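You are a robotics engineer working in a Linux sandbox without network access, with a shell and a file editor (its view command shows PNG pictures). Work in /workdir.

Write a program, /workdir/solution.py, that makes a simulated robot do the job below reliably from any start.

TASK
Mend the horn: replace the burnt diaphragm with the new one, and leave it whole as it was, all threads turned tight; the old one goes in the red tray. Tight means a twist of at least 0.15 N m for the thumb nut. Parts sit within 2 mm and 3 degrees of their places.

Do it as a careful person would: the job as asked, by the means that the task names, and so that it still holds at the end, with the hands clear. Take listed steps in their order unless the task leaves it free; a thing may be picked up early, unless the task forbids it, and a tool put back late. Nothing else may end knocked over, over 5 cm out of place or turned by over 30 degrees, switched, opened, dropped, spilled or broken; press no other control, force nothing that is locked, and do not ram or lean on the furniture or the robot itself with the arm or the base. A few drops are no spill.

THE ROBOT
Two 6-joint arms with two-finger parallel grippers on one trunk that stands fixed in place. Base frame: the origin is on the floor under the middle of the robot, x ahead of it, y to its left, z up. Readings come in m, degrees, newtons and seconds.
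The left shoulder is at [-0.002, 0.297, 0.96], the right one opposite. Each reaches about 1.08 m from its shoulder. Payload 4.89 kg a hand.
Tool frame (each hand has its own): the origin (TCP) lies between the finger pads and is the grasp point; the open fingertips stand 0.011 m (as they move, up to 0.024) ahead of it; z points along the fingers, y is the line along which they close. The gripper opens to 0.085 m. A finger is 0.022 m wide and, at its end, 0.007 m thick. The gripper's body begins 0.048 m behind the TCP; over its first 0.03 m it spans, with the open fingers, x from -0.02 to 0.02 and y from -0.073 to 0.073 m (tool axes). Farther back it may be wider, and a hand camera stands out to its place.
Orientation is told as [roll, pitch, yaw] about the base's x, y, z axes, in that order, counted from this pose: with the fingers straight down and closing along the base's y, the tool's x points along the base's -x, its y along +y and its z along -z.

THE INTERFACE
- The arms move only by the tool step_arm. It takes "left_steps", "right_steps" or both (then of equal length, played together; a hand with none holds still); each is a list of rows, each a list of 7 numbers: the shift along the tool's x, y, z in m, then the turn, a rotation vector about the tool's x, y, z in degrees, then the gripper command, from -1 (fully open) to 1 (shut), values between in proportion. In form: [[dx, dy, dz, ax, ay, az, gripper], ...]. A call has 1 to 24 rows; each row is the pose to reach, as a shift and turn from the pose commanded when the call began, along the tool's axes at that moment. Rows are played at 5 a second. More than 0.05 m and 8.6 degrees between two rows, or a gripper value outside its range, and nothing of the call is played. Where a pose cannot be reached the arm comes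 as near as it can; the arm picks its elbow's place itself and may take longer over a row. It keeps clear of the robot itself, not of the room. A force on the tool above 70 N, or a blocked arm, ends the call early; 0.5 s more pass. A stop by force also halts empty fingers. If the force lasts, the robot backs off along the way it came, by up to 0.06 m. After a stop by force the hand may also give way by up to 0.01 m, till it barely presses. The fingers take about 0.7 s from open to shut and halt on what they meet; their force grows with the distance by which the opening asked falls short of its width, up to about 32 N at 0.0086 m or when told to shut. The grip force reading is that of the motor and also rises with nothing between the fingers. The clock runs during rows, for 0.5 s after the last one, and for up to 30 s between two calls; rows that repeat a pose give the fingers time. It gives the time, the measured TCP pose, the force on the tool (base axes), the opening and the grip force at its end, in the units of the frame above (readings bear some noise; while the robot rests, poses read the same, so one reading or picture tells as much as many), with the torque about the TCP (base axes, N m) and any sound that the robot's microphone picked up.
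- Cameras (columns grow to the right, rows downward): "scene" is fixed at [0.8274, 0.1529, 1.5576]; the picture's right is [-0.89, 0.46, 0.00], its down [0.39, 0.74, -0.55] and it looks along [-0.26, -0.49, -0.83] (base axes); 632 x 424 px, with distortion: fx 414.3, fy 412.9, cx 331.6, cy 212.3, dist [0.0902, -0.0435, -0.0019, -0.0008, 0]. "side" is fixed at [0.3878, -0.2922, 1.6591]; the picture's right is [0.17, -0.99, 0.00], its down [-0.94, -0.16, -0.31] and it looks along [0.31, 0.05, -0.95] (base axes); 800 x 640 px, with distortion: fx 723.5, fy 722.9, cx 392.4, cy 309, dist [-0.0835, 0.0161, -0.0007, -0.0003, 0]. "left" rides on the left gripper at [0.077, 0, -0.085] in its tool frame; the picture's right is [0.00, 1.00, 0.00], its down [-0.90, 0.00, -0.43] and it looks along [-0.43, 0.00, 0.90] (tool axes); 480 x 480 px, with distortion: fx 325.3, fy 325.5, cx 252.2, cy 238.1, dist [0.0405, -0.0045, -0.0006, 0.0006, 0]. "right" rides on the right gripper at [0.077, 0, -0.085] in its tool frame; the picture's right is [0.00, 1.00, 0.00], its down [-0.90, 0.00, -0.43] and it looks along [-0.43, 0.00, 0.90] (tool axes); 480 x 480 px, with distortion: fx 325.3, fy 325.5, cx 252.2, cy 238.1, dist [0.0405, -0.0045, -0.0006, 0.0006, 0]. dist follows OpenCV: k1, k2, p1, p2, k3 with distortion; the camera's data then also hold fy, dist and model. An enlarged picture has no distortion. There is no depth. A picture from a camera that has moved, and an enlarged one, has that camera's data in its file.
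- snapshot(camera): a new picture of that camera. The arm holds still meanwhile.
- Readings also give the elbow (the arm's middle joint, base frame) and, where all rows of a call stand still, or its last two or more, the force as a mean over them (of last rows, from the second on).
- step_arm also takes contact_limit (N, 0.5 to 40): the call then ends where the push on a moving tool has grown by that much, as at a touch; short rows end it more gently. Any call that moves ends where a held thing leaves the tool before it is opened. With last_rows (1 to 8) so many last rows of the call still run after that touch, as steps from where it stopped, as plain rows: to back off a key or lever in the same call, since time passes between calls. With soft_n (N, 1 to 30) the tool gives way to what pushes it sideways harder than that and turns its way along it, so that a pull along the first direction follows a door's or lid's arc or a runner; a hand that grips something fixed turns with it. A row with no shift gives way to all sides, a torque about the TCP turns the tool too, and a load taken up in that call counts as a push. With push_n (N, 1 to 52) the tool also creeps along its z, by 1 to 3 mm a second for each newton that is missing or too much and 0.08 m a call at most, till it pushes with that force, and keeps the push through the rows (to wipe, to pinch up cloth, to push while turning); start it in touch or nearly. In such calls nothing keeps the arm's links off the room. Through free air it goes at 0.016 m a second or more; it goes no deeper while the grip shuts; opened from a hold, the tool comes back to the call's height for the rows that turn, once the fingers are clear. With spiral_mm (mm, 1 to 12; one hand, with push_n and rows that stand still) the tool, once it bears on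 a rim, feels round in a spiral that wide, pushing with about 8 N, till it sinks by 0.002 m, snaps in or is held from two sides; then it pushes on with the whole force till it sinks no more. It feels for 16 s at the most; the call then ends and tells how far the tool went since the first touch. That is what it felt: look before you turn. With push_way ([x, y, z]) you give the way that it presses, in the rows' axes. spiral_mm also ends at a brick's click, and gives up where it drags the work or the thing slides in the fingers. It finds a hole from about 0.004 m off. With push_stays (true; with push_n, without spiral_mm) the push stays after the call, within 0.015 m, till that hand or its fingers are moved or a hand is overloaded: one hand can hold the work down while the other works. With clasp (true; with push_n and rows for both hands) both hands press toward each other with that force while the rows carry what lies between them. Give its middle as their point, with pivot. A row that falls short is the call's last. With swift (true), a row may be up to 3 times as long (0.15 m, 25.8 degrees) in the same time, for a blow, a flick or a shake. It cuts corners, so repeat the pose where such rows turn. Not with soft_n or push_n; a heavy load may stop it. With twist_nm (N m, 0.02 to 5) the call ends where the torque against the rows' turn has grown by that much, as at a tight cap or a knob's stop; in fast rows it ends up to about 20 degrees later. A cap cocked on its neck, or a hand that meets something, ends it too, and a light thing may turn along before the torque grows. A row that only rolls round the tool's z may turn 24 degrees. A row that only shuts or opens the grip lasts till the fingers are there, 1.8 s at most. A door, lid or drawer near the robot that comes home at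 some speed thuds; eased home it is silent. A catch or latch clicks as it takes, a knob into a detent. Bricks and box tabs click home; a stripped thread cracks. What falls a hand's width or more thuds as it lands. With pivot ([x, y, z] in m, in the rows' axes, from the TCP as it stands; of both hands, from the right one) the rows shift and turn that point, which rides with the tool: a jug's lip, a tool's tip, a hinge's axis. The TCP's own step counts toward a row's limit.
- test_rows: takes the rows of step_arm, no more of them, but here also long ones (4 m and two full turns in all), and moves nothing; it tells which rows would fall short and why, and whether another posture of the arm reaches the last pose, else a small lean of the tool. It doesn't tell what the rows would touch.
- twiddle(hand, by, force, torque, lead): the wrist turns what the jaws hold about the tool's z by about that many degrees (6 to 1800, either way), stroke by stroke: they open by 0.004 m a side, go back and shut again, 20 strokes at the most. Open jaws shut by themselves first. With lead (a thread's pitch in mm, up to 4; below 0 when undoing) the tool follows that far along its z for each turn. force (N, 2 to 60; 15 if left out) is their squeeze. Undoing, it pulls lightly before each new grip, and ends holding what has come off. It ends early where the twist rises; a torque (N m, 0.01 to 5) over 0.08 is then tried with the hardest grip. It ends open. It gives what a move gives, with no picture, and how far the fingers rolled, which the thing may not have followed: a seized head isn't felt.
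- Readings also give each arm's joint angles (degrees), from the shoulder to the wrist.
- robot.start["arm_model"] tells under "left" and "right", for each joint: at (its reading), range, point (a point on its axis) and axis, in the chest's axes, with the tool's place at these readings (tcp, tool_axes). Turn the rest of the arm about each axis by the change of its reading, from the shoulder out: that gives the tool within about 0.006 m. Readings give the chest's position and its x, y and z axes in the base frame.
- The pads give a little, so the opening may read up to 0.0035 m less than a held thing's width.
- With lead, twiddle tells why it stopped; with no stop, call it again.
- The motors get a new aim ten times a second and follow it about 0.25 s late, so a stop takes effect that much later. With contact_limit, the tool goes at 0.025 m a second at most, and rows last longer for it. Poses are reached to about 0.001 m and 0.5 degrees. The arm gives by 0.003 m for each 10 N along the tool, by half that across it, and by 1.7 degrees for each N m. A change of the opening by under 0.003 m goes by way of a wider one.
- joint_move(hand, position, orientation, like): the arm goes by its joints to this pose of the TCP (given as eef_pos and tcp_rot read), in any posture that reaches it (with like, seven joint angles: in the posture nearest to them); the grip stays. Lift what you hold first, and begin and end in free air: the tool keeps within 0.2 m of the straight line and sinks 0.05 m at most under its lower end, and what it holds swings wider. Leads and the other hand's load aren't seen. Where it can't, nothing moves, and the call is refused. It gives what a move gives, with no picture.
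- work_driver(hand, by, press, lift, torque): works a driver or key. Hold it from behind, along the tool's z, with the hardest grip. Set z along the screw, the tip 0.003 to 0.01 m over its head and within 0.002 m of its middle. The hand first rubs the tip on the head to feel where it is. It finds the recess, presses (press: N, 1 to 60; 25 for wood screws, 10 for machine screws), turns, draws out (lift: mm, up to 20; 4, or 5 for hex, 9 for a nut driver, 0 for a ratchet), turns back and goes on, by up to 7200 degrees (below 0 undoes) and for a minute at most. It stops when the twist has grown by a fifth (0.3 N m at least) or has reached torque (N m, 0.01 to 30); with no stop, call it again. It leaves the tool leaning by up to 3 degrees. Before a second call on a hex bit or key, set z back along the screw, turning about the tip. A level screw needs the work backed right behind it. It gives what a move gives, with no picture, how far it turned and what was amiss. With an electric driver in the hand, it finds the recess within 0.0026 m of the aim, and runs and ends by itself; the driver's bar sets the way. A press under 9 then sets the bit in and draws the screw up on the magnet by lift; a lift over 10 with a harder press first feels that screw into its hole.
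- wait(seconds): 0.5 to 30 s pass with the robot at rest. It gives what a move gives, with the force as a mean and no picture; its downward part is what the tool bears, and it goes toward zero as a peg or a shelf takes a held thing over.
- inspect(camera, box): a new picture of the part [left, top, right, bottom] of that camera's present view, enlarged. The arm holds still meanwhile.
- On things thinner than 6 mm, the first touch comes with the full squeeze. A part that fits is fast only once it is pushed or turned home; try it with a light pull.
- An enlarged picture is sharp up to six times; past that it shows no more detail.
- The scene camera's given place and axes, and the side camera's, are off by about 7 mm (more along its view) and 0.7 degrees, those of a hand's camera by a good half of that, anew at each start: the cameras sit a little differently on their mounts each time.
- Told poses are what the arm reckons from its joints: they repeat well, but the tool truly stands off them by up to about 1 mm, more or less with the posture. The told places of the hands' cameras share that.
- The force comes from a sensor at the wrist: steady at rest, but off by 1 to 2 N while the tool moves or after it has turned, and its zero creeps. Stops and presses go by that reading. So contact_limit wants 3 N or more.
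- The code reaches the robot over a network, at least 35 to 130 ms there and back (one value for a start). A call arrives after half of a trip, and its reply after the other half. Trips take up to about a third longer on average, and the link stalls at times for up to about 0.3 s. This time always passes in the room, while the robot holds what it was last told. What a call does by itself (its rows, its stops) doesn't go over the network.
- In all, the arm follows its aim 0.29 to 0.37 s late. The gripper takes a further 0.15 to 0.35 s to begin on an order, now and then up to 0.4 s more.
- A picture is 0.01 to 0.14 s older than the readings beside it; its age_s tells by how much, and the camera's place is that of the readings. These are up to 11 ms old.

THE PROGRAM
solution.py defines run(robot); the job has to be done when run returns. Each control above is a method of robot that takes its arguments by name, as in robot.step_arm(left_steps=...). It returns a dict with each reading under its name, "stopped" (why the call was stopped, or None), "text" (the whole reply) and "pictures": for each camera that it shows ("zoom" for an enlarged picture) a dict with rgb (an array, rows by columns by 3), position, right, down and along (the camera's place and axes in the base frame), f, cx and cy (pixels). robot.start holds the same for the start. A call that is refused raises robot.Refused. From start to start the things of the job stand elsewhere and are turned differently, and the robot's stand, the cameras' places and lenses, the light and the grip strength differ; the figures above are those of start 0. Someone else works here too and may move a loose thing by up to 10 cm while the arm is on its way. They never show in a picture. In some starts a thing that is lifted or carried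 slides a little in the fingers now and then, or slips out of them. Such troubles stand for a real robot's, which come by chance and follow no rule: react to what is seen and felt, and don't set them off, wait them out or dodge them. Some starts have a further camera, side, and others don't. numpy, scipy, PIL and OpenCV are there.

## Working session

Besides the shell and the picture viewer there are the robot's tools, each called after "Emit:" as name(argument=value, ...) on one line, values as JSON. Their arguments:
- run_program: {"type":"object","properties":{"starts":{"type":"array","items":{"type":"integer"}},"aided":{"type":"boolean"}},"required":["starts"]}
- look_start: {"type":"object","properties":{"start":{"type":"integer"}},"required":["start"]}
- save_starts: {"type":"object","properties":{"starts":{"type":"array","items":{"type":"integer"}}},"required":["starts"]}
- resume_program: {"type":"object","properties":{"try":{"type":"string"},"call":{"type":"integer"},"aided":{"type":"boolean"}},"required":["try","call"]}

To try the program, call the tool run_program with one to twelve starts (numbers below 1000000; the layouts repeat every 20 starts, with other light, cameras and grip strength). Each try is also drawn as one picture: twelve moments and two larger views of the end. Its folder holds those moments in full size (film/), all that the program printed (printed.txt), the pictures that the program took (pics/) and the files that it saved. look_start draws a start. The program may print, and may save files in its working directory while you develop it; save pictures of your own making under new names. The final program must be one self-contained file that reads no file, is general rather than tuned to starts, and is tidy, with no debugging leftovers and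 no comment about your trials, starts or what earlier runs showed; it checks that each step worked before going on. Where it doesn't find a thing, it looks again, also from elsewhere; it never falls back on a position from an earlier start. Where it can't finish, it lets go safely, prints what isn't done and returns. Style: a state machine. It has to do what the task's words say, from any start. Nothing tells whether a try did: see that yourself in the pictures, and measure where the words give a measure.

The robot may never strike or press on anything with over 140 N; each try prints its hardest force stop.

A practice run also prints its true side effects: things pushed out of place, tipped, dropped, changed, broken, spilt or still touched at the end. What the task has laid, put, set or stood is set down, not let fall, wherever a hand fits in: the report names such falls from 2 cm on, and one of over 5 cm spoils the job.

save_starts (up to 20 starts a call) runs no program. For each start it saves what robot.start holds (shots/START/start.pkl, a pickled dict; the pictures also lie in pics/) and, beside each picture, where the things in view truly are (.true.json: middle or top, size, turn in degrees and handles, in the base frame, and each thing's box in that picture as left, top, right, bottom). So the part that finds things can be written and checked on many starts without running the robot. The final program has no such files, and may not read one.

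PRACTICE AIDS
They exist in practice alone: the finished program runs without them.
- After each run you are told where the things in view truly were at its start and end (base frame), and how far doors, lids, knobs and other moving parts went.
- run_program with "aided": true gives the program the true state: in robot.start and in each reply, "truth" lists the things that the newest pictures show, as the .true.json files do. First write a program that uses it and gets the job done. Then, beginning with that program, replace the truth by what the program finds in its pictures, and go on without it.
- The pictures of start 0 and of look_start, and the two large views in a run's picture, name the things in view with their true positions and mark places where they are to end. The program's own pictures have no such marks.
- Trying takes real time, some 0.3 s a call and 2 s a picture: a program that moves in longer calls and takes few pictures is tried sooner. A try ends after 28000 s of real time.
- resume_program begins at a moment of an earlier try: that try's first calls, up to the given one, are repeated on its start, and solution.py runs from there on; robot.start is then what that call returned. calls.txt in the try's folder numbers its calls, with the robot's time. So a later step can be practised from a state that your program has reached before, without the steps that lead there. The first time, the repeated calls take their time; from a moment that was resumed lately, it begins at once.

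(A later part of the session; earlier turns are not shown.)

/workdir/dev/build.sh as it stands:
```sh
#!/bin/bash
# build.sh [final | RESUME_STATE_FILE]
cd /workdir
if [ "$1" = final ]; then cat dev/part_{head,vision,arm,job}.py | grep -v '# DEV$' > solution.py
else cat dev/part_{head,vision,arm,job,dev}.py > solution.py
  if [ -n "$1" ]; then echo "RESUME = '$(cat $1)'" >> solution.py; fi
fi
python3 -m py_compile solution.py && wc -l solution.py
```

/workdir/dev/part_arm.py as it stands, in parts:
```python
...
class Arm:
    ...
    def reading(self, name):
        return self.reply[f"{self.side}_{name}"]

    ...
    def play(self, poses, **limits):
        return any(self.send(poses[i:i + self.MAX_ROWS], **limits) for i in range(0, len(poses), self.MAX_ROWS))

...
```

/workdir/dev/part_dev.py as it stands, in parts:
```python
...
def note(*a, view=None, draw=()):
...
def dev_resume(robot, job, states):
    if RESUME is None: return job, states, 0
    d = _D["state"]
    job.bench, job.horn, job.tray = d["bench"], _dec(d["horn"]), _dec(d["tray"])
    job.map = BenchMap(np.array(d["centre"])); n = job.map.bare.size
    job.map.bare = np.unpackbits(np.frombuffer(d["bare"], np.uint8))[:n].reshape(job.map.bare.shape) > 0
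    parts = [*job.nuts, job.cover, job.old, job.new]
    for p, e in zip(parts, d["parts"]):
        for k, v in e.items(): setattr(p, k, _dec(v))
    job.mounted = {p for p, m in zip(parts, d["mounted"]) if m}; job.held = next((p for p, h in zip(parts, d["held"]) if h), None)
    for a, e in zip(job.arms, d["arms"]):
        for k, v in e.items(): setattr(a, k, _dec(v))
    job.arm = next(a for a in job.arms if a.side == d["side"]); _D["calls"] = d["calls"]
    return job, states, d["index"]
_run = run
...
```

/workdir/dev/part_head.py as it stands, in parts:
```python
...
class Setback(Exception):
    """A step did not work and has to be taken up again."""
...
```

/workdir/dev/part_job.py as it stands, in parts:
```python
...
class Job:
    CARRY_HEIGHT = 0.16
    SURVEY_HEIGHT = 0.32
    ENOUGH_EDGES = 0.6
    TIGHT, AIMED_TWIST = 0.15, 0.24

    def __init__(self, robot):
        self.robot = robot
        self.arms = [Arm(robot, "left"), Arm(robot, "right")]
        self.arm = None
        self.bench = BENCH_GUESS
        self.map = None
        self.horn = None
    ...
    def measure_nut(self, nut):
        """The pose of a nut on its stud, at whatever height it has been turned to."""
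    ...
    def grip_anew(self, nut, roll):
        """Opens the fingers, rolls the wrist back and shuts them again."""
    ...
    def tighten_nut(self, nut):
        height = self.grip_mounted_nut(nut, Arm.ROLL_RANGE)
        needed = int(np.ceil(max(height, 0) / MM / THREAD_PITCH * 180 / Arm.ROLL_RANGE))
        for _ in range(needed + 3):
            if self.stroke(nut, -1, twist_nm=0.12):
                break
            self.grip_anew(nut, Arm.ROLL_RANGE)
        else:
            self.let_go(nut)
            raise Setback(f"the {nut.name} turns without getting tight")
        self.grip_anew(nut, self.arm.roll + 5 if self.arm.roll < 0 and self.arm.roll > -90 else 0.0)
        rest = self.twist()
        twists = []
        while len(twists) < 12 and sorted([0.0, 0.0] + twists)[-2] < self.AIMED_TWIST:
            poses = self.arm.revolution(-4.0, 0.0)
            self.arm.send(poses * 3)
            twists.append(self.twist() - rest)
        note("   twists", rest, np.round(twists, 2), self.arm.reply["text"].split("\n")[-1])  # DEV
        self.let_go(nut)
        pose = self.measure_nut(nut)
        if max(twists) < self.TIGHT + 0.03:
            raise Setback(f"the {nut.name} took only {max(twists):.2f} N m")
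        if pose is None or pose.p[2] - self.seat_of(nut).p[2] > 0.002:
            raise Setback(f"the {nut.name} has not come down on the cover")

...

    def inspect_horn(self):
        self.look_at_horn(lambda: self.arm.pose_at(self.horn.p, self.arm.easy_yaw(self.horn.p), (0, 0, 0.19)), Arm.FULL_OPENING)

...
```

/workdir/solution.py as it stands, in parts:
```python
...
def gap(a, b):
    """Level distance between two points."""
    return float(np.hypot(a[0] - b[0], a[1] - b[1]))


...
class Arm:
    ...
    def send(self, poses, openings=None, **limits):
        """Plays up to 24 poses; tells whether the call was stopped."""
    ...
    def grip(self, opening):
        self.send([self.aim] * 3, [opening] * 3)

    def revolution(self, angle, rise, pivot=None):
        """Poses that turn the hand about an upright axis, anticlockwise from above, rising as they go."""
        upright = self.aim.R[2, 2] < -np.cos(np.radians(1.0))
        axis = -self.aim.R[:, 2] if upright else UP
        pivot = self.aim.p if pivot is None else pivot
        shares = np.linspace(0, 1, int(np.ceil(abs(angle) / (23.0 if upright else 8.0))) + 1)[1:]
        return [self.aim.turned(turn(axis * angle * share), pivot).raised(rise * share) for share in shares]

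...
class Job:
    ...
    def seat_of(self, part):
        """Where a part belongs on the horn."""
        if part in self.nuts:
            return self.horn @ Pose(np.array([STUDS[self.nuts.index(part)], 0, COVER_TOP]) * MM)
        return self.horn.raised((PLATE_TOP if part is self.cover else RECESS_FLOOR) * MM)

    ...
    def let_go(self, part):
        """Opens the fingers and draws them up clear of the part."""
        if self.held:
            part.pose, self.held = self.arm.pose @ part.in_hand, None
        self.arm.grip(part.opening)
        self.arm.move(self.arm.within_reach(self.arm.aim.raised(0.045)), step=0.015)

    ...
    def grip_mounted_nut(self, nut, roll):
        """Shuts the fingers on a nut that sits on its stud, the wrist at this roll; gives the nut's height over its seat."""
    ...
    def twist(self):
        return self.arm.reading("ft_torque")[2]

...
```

```bash
cd /workdir; tail -75 runs/008_start0/printed.txt | cut -c1-200; tail -32 runs/008_start0/solution.py; sed -n '262,300p' runs/012_start0/calls.txt
```

```text
up [ 0.3 -0.6 -0.1] [ 0.2 -0.2  0.4]
hold [ 0.3 -0.7 -0.2] [ 0.2 -0.2  0.4]
(0.02, 0, 0) [ 0.3 -0.4  0.1] [ 0.2 -0.2  0.4]
(0, 0, 0) [ 0.3 -0.6  0. ] [ 0.2 -0.2  0.4]
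(0, 0.02, 0) [ 0.2 -0.2 -0.1] [ 0.2 -0.2  0.4]
(0, 0, 0) [ 0.3 -0.4 -0.3] [ 0.1 -0.2  0.4]
(0, -0.02, 0) [ 0.2 -0.6 -0.8] [ 0.1 -0.2  0.4]
(0, 0, 0) [ 0.6 -0.5 -0.3] [ 0.2 -0.2  0.4]
(0.0005, 0, 0) [ 0.2 -0.6 -0.3] [ 0.2 -0.2  0.4]
(0.001, 0, 0) [ 0.7 -0.2 -0.3] [ 0.2 -0.2  0.4]
(0.0015, 0, 0) [ 0.2 -0.2 -0.3] [ 0.2 -0.2  0.4]
(0.001, 0, 0) [ 0.7 -0.2 -0.3] [ 0.2 -0.2  0.4]
(0.0005, 0, 0) [ 0.1 -0.6 -0.5] [ 0.2 -0.2  0.4]
(0, 0, 0) [ 0.6 -0.6 -0.6] [ 0.2 -0.2  0.4]
(0, 0.0005, 0) [ 0.6 -1.1 -0.6] [ 0.2 -0.2  0.4]
(0, 0.001, 0) [ 0.4 -0.5 -0.4] [ 0.2 -0.2  0.4]
(0, 0.0005, 0) [ 0.4  0.  -0.4] [ 0.2 -0.2  0.4]
(0, 0, 0) [-0.3 -0.6 -0.4] [ 0.2 -0.2  0.4]
150 [ 0.2 -0.7  0. ] [ 0.02 -0.36  0.3 ]
touch 856.4 [0.6993, -0.2582, 0.8367] [-0.2, 0.3, 150.2] F [-0.6, -0.9, 0.2] T [0.14, -0.03, 0.01] w 0.0232 J -147.7 row 16  force on the tool changed by as much as
turn 0 860.1 [0.6996, -0.2579, 0.8358] [-0.1, 0.2, -150.0] F [-9.7, -8.2, 5.2] T [1.36, -0.76, -0.01] w 0.0232 J 152.5 
   back 866.1 [0.7, -0.2587, 0.8351] [-0.2, 0.1, 150.4] F [-0.1, -1.2, -0.2] T [0.17, 0.0, 0.0] w 0.0232 J -148.0 
       thumb nut [0.7, -0.36, 0.736] [0.024, 0.024, 0.032] 68.0 0 [0.72, 0.752]
       thumb nut [0.699, -0.258, 0.808] [0.024, 0.024, 0.032] 75.0 0 [0.792, 0.824]
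       horn driver [0.687, -0.218, 0.76] [0.156, 0.156, 0.081] -74.0 0 [0.72, 0.801]
turn 1 870.0 [0.7, -0.2576, 0.8344] [0.0, 0.3, -150.0] F [-5.2, -6.0, 3.2] T [1.39, -0.92, 0.02] w 0.0232 J 152.5 
   back 875.5 [0.6999, -0.2583, 0.834] [-0.1, -0.1, 150.3] F [-0.4, 0.4, -0.2] T [-0.03, -0.08, 0.01] w 0.0232 J -147.9 
turn 2 879.3 [0.6998, -0.2576, 0.8336] [0.0, 0.2, -150.0] F [-4.7, -6.7, 2.7] T [1.38, -0.74, 0.02] w 0.0232 J 152.4 
   back 885.0 [0.6998, -0.2583, 0.8338] [-0.1, 0.2, 150.2] F [-0.3, 0.3, 0.0] T [-0.19, -0.01, 0.02] w 0.0232 J -147.8 
       thumb nut [0.7, -0.36, 0.736] [0.024, 0.024, 0.032] 68.0 0 [0.72, 0.752]
       thumb nut [0.699, -0.258, 0.806] [0.024, 0.024, 0.032] -166.0 0 [0.79, 0.822]
       horn driver [0.687, -0.218, 0.76] [0.156, 0.156, 0.081] -74.0 0 [0.72, 0.801]
turn 3 888.9 [0.6998, -0.2577, 0.833] [-0.1, 0.3, -149.8] F [-7.1, -6.0, 3.5] T [1.34, -0.74, 0.01] w 0.0232 J 152.2 
   back 894.4 [0.6999, -0.2583, 0.8332] [-0.1, 0.1, 150.4] F [0.9, -1.0, 0.6] T [0.17, 0.13, 0.01] w 0.0232 J -147.9 
turn 4 898.1 [0.6998, -0.2577, 0.8323] [0.0, 0.4, -150.1] F [-5.2, -6.1, 2.8] T [1.23, -0.94, 0.03] w 0.0232 J 152.5 
   back 903.7 [0.6999, -0.2584, 0.8321] [0.0, -0.1, 150.4] F [-0.8, -0.1, 0.2] T [-0.08, -0.08, 0.03] w 0.0232 J -148.0 
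       thumb nut [0.7, -0.36, 0.736] [0.024, 0.024, 0.032] 68.0 0 [0.72, 0.752]
       thumb nut [0.699, -0.258, 0.805] [0.024, 0.024, 0.032] -46.0 0 [0.789, 0.821]
       horn driver [0.687, -0.218, 0.76] [0.156, 0.156, 0.081] -74.0 0 [0.72, 0.801]
turn 5 907.5 [0.6997, -0.2577, 0.8312] [-0.1, 0.3, -150.0] F [-5.0, -6.1, 2.5] T [1.26, -0.79, 0.0] w 0.0232 J 152.5 
   back 913.1 [0.6998, -0.2583, 0.8308] [-0.2, 0.0, 150.1] F [0.0, -0.1, -0.5] T [0.09, -0.03, 0.01] w 0.0232 J -147.7 
turn 6 916.8 [0.6996, -0.2578, 0.8301] [-0.1, 0.2, -149.9] F [-7.2, -8.6, 2.6] T [1.35, -0.91, -0.03] w 0.0232 J 152.3 
   back 922.5 [0.6996, -0.2582, 0.8303] [0.1, 0.0, 150.1] F [-0.3, -0.1, 0.6] T [-0.02, -0.01, 0.0] w 0.0232 J -147.6 
       thumb nut [0.7, -0.36, 0.736] [0.024, 0.024, 0.032] 68.0 0 [0.72, 0.752]
       thumb nut [0.699, -0.258, 0.803] [0.024, 0.024, 0.032] 75.0 0 [0.787, 0.819]
       horn driver [0.687, -0.218, 0.76] [0.156, 0.156, 0.081] -74.0 0 [0.72, 0.801]
turn 7 924.4 [0.6993, -0.2577, 0.8301] [0.1, 0.0, 66.3] F [-0.3, 0.6, 0.3] T [0.31, -0.17, -0.14] w 0.0232 J -63.8 row 6  torque grew by the amount asked; the com
       thumb nut [0.7, -0.36, 0.736] [0.024, 0.024, 0.032] 68.0 0 [0.72, 0.752]
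       thumb nut [0.699, -0.258, 0.803] [0.024, 0.024, 0.032] -8.0 0 [0.787, 0.819]
       horn driver [0.687, -0.218, 0.76] [0.156, 0.156, 0.081] -74.0 0 [0.72, 0.801]
more 925.9 [0.6992, -0.2578, 0.8301] [0.1, -0.1, 64.0] F [0.0, 0.8, 0.2] T [0.32, -0.22, 0.12] w 0.0232 J -61.5 
more 927.2 [0.6991, -0.258, 0.8301] [0.0, -0.3, 59.9] F [-0.7, 0.3, 0.7] T [0.35, -0.32, 0.23] w 0.0232 J -57.5 
more 928.6 [0.6991, -0.2581, 0.8301] [-0.1, -0.1, 55.9] F [-0.6, 0.6, -0.1] T [0.29, -0.25, 0.2] w 0.0232 J -53.5 
       thumb nut [0.7, -0.36, 0.736] [0.024, 0.024, 0.032] 68.0 0 [0.72, 0.752]
       thumb nut [0.699, -0.259, 0.803] [0.024, 0.024, 0.032] -17.0 0 [0.787, 0.819]
       horn driver [0.687, -0.218, 0.76] [0.156, 0.156, 0.081] -74.0 0 [0.72, 0.801]
more 930.1 [0.6992, -0.2582, 0.8301] [-0.1, -0.1, 52.0] F [-2.1, -1.9, 0.9] T [0.36, -0.19, 0.32] w 0.0232 J -49.5 
more 931.5 [0.6992, -0.2582, 0.8301] [-0.1, -0.1, 48.0] F [-2.2, -2.5, 1.6] T [0.61, -0.19, 0.22] w 0.0236 J -45.5 
more 932.8 [0.6992, -0.2582, 0.83] [0.0, -0.1, 43.9] F [-1.4, -3.4, 0.9] T [0.42, -0.2, 0.24] w 0.0236 J -41.4 
       thumb nut [0.7, -0.36, 0.736] [0.024, 0.024, 0.032] 68.0 0 [0.72, 0.752]
       thumb nut [0.699, -0.259, 0.803] [0.024, 0.024, 0.032] -23.0 0 [0.787, 0.819]
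       horn driver [0.687, -0.218, 0.76] [0.156, 0.156, 0.081] -74.0 0 [0.72, 0.801]
more 934.3 [0.6993, -0.2582, 0.83] [0.0, -0.1, 40.0] F [-2.8, -2.3, 0.8] T [0.51, -0.3, 0.23] w 0.0239 J -37.6 
more 935.6 [0.6993, -0.2582, 0.83] [0.0, -0.2, 35.9] F [-1.5, -3.5, 0.6] T [0.46, -0.38, 0.12] w 0.0239 J -33.5 
more 937.0 [0.6993, -0.2582, 0.83] [0.0, -0.2, 31.7] F [-2.3, -3.3, 0.7] T [0.52, -0.33, 0.16] w 0.0239 J -29.3 
       thumb nut [0.7, -0.36, 0.736] [0.024, 0.024, 0.032] 68.0 0 [0.72, 0.752]
       thumb nut [0.699, -0.259, 0.803] [0.024, 0.024, 0.032] -24.0 0 [0.787, 0.819]
       horn driver [0.687, -0.218, 0.76] [0.156, 0.156, 0.081] -74.0 0 [0.72, 0.801]
more 938.4 [0.6993, -0.2582, 0.83] [0.0, 0.1, 27.6] F [-2.4, -3.3, 0.4] T [0.3, -0.42, 0.07] w 0.0236 J -25.1 
more 939.7 [0.6993, -0.2582, 0.83] [0.0, 0.1, 23.6] F [-2.9, -2.9, 1.6] T [0.49, -0.41, 0.14] w 0.0232 J -21.1 
more 941.1 [0.6993, -0.2582, 0.83] [0.0, 0.1, 19.9] F [-2.0, -4.5, 0.9] T [0.45, -0.39, 0.19] w 0.0232 J -17.4 
       thumb nut [0.7, -0.36, 0.736] [0.024, 0.024, 0.032] 68.0 0 [0.72, 0.752]
       thumb nut [0.699, -0.259, 0.803] [0.024, 0.024, 0.032] -24.0 0 [0.787, 0.819]
       horn driver [0.687, -0.218, 0.76] [0.156, 0.156, 0.081] -74.0 0 [0.72, 0.801]
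        a.sync()
        if np.linalg.norm(a.p-p)<0.0003 and Rot.from_matrix(a.R.T@R).magnitude()<0.003: break
        a.go(p,R,hold=1)
    a.sync(); a.R=R
def s1(a,tag=''):
    l=a.last;h=a.h
    print(tag,l['t'],l[h+'_eef_pos'],l[h+'_tcp_rot'],'F',l[h+'_ft_force'],'T',l[h+'_ft_torque'],'w',l[h+'_grip_width'],'J',l[h+'_joint angles'][6],(l['stopped'] or '')[:75].replace('stopped in ','').replace('(right hand): the',''))
def err(a,tag):
    p=np.array(a.last['right_eef_pos']); R=rot(a.last['right_tcp_rot'])
    print(tag,np.round((p-a.p)*1000,1),np.round(Rot.from_matrix(R@a.R.T).as_rotvec(degrees=True),2))
def run(robot):
    a=Arm(robot,'right'); a.g=1
    c=np.array([0.6993,-0.2579]); R=rot([0,0,0])
    a.go([*c,0.87],R,hold=2); err(a,'up')
    a.go(hold=4); err(a,'hold')
    for d in [(0.02,0,0),(0,0,0),(0,0.02,0),(0,0,0),(0,-0.02,0),(0,0,0),(0.0005,0,0),(0.001,0,0),(0.0015,0,0),(0.001,0,0),(0.0005,0,0),(0,0,0),(0,0.0005,0),(0,0.001,0),(0,0.0005,0),(0,0,0)]:
        a.go(np.array([*c,0.87])+d,hold=2); err(a,str(d))
    a.go([*c,0.85],rot([0,0,150]),ang=8,hold=1); err(a,'150')
    a.go([*c,0.832],step=0.001,contact_limit=4); s1(a,'touch')
    def call(rows,**kw):
        a.last=robot.step_arm(right_steps=[[float(x) for x in r] for r in rows],**kw)
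    for k in range(10):
        kw=dict(push_n=4) if k==0 else {}
        call([[0,0,0 if k==0 else 20*i/360*0.001,0,0,20*i,1] for i in range(1,16)],twist_nm=0.12,**kw); s1(a,'turn %d'%k)
        if a.last['stopped']: break
        g=G(0.034)
        call([[0,0,0,0,0,0,g]]+[[0,0,0,0,0,-20*i,g] for i in range(1,16)]+[[0,0,0,0,0,-300,1]]*2); s1(a,'   back')
        if k%2==0: r=robot.inspect(camera='right',box=[150,200,350,400]); tr(r,'thumb nut','horn driver')
    r=robot.inspect(camera='right',box=[150,200,350,400]); tr(r,'thumb nut','horn driver')
    for k in range(12):
        call([[0,0,0,0,0,4,1]]*3); s1(a,'more')
        if k%3==2: r=robot.inspect(camera='right',box=[150,200,350,400]); tr(r,'thumb nut','horn driver')
262 483.8 s step_arm
263 488.3 s step_arm
264 490.0 s step_arm
265 491.8 s step_arm
266 497.3 s step_arm
267 501.4 s step_arm
268 502.5 s step_arm
269 502.6 s inspect
270 503.9 s step_arm
271 505.8 s step_arm
272 507.6 s step_arm
273 511.9 s step_arm
274 517.5 s step_arm
275 521.0 s step_arm
276 526.1 s step_arm
277 530.5 s step_arm
278 535.8 s step_arm
279 539.3 s step_arm
280 545.1 s step_arm
281 548.6 s step_arm
282 553.9 s step_arm
283 557.6 s step_arm
284 561.4 s step_arm
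285 562.7 s step_arm
286 564.0 s step_arm
287 565.4 s step_arm
288 566.7 s step_arm
289 568.0 s step_arm
290 569.4 s step_arm
291 570.7 s step_arm
292 572.1 s step_arm
293 573.4 s step_arm
294 574.7 s step_arm
295 576.1 s step_arm
296 577.4 s step_arm
297 579.1 s step_arm
298 580.9 s step_arm
299 581.0 s inspect
300 582.3 s step_arm
```

View /workdir/runs/012_start0/film.png

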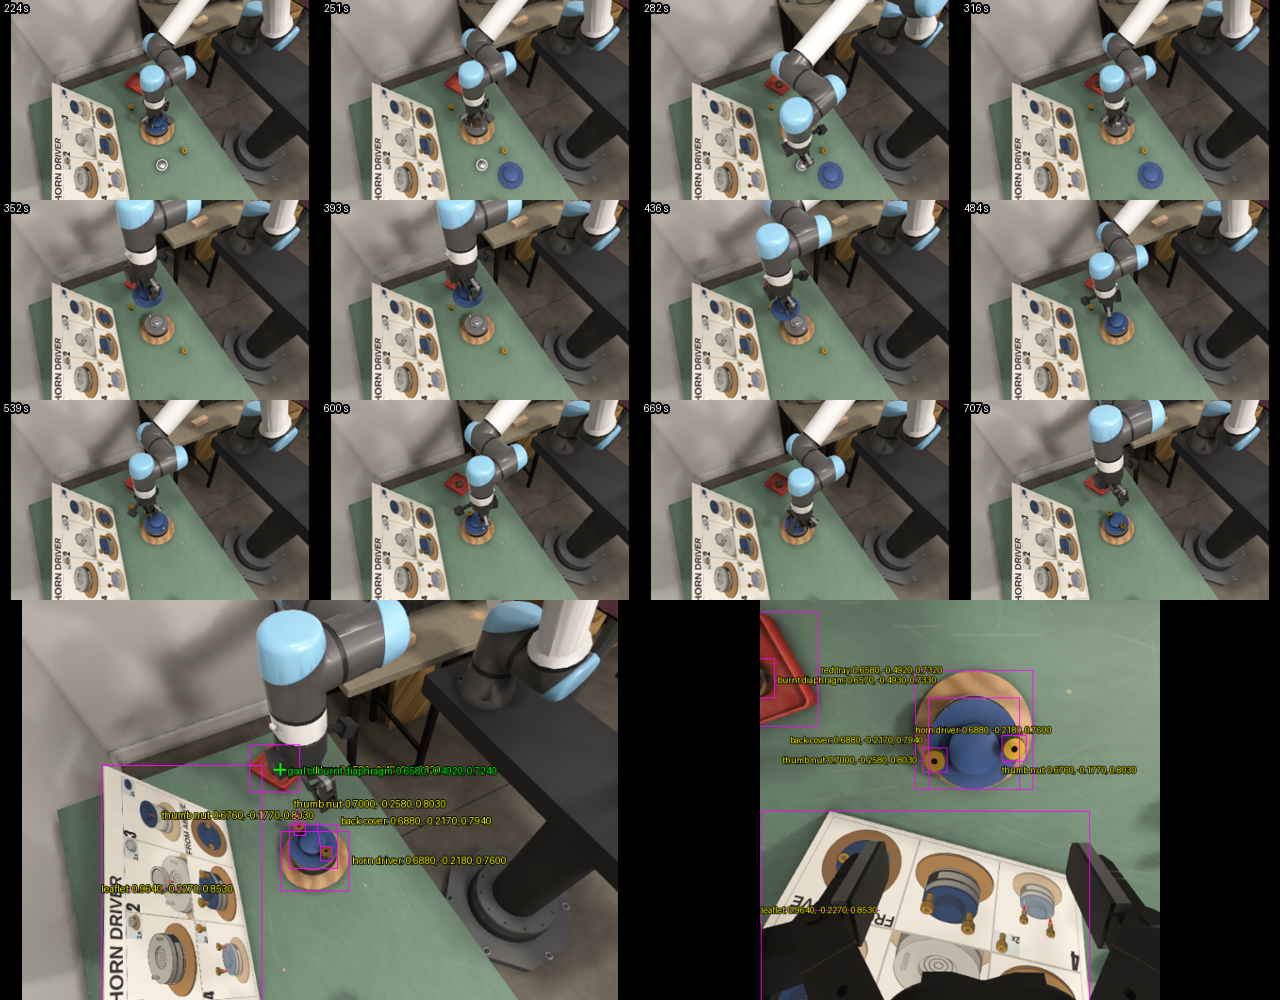

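```bash
cd /workdir
python3 - <<'E'
p='dev/part_dev.py'; s=open(p).read()
s=s.replace('''    return job, states, d["index"]''','''    if "experiment" in globals():
        experiment(job); return job, [], 0
    return job, states, d["index"]''')
open(p,'w').write(s)
E
cat > dev/exp1.py <<'E'
def truth_yaw(job, p):
    r = job.robot.inspect(camera=job.arm.side, box=[150, 200, 350, 400])
    c = [t for t in r["truth"] if t["name"] == "thumb nut" and gap(t["centre"], p) < 0.01]
    return c[0]["yaw"] if c else None
def experiment(job):
    arm = job.arm
    for nut in job.nuts:
        p = job.seat_of(nut).p
        job.grip_mounted_nut(nut, 0.0)
        arm.grip(0.034); print("zero open", job.twist(), truth_yaw(job, p)); arm.grip(0.0); print("closed", job.twist(), arm.opening, truth_yaw(job, p))
        for k in range(24):
            arm.send(arm.revolution(2.0, 0.0) * 3); print("undo", k, round(arm.roll), job.twist(), arm.opening, truth_yaw(job, p), flush=True)
        arm.grip(0.034); print("zero open", job.twist(), truth_yaw(job, p)); arm.grip(0.0); print("closed", job.twist(), arm.opening, truth_yaw(job, p))
        for k in range(26):
            arm.send(arm.revolution(-3.0, 0.0) * 3); print("tighten", k, round(arm.roll), job.twist(), arm.opening, truth_yaw(job, p), flush=True)
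        job.let_go(nut)
        break
E
dev/build.sh runs/012_start0/state_0351.txt; cat dev/exp1.py >> solution.py
```

```text
1359 solution.py
```

Emit:
resume_program(try="012_start0", call=351, aided=true)

```text
start 0: the program ran to its end; ended at 797 s after 118 calls; force stops 0; side effects: none; picture: runs/013_start0/film.png
truly, at the start (base frame, m): horn driver middle [0.688, -0.218, 0.76], turned -73.0 degrees; new diaphragm middle [0.744, -0.06, 0.729], turned 29.0 degrees; back cover middle [0.688, -0.218, 0.794], turned -73.0 degrees; thumb nut middle [0.676, -0.178, 0.803], turned -73.0 degrees; thumb nut middle [0.7, -0.258, 0.803], turned -73.0 degrees; tray top [0.658, -0.492, 0.724], turned -64.0 degrees; electric cross screwdriver middle [0.717, 0.214, 0.879], turned 0.0 degrees; way bar (green end pushed in: it drives in; red: o middle [0.717, 0.209, 0.828], slid to 0.005 (shut -0.005, open 0.005); electric cross screwdriver shaft middle [0.717, 0.215, 0.775], turned to 0.0 degrees (shut 0.0, open 360.0); cross screwdriver middle [0.801, 0.215, 0.821], turned 0.0 degrees; red tray middle [0.658, -0.492, 0.732], turned -64.0 degrees; tool block middle [0.76, 0.215, 0.755], turned 0.0 degrees; woofer screw middle [0.575, 0.309, 0.742], turned -90.0 degrees; dome tweeter middle [0.658, 0.312, 0.734], turned -90.0 degrees
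truly, at the end (base frame, m): horn driver middle [0.688, -0.218, 0.76], turned -73.0 degrees; back cover middle [0.688, -0.217, 0.794], turned -73.0 degrees; thumb nut middle [0.676, -0.177, 0.803], turned -43.0 degrees; thumb nut middle [0.7, -0.258, 0.803], turned -60.0 degrees; burnt diaphragm middle [0.657, -0.493, 0.733], turned 26.0 degrees; tray top [0.658, -0.492, 0.724], turned -64.0 degrees; leaflet middle [0.964, -0.227, 0.853], turned -100.0 degrees; red tray middle [0.658, -0.492, 0.732], turned -64.0 degrees; bass port middle [0.58, 0.482, 0.746], turned -90.0 degrees; woofer screw middle [0.575, 0.411, 0.742], turned -90.0 degrees; woofer screw middle [0.575, 0.377, 0.742], turned -90.0 degrees; woofer screw middle [0.575, 0.343, 0.742], turned -90.0 degrees
truly, parts that move: way bar (green end pushed in: it drives in; red: o slides from -5 (shut) to 5 (open) mm: 5 at the start, 5 to 5 on the way, 5 at the end; electric cross screwdriver shaft turns from 0 (shut) to 360 (open) degrees: 0 at the start, 0 to 0 on the way, 0 at the end
   nut on stud (700.3 -257.2 788.2|0.0 -0.0 y-73.2) 1.00 off seat [ 0.05 -0.1   0.55] #1
zero open 0.01 -58.0
closed -0.03 0.0239 -58.0
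undo 0 2 -0.13 0.0239 -58.0
undo 1 4 -0.14 0.0239 -58.0
undo 2 6 -0.08 0.0236 -57.0
undo 3 8 -0.12 0.0236 -57.0
undo 4 10 -0.01 0.0236 -57.0
undo 5 12 -0.04 0.0232 -57.0
undo 6 14 -0.12 0.0232 -57.0
undo 7 16 -0.13 0.0232 -56.0
undo 8 18 -0.22 0.0232 -56.0
undo 9 20 -0.19 0.0232 -54.0
undo 10 22 -0.16 0.0232 -53.0
undo 11 24 -0.17 0.0232 -50.0
undo 12 26 -0.14 0.0232 -49.0
undo 13 28 -0.13 0.0232 -47.0
undo 14 30 -0.14 0.0232 -45.0
undo 15 32 -0.12 0.0232 -43.0
undo 16 34 -0.1 0.0232 -41.0
undo 17 36 -0.07 0.0232 -39.0
undo 18 38 -0.09 0.0232 -37.0
undo 19 40 -0.06 0.0232 -35.0
undo 20 42 -0.05 0.0232 -33.0
undo 21 44 -0.05 0.0232 -30.0
undo 22 46 -0.03 0.0232 -28.0
undo 23 48 -0.05 0.0232 -26.0
zero open -0.01 -26.0
closed -0.03 0.0232 -26.0
tighten 0 45 0.06 0.0232 -29.0
tighten 1 42 0.08 0.0232 -32.0
tighten 2 39 0.08 0.0232 -35.0
tighten 3 36 0.08 0.0232 -37.0
tighten 4 33 0.1 0.0232 -40.0
tighten 5 30 0.07 0.0232 -42.0
tighten 6 27 0.13 0.0232 -44.0
tighten 7 24 0.2 0.0232 -47.0
tighten 8 21 0.2 0.0232 -49.0
tighten 9 18 0.22 0.0232 -51.0
tighten 10 15 0.27 0.0232 -53.0
tighten 11 12 0.24 0.0236 -55.0
tighten 12 9 0.23 0.0236 -56.0
tighten 13 6 0.26 0.0236 -56.0
tighten 14 3 0.18 0.0239 -57.0
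tighten 15 0 0.22 0.0239 -57.0
tighten 16 -3 0.17 0.0239 -57.0
tighten 17 -6 0.15 0.0239 -57.0
tighten 18 -9 0.08 0.0236 -58.0
tighten 19 -12 0.02 0.0236 -57.0
tighten 20 -15 0.16 0.0232 -58.0
tighten 21 -18 0.23 0.0232 -58.0
tighten 22 -21 0.33 0.0236 -58.0
tighten 23 -24 0.26 0.0236 -59.0
tighten 24 -27 0.28 0.0236 -59.0
tighten 25 -30 0.14 0.0239 -60.0
The horn is mended.
```

```bash
cd /workdir
python3 - <<'E'
p='dev/part_job.py'; s=open(p).read()
a=s.index("        self.grip_anew(nut, self.arm.roll + 5 if"); b=s.index("    def inspect_horn")
s=s[:a]+'''        twist = self.wring(nut)
        self.let_go(nut)
        pose = self.measure_nut(nut)
        if twist < self.TIGHT:
            raise Setback(f"the {nut.name} took only {twist:.2f} N m")
        if pose is None or pose.p[2] - self.seat_of(nut).p[2] > 0.002:
            raise Setback(f"the {nut.name} has not come down on the cover")

    def wring(self, nut):
        """Turns a seated nut on in small steps; gives the twist that two readings have reached."""
        self.arm.grip(nut.width + 0.01)
        self.arm.play([self.arm.aim] + self.arm.revolution(30.0 - self.arm.roll, 0.0))
        zero = self.arm.reading("ft_torque")[2]
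        self.arm.grip(0.0)
        twists = [0.0, 0.0]
        while len(twists) < 22 and twists[-2] < self.AIMED_TWIST:
            self.arm.play(self.arm.revolution(-4.0, 0.0) * 3)
            twists = sorted(twists + [self.arm.reading("ft_torque")[2] - zero])
        note("   twists", zero, np.round(twists[2:], 2))  # DEV
        return twists[-2]

'''+s[b:]
s=s.replace("TIGHT, AIMED_TWIST = 0.15, 0.24","TIGHT, AIMED_TWIST = 0.17, 0.23")
open(p,'w').write(s)
E
dev/build.sh
```

```text
1361 solution.py
```

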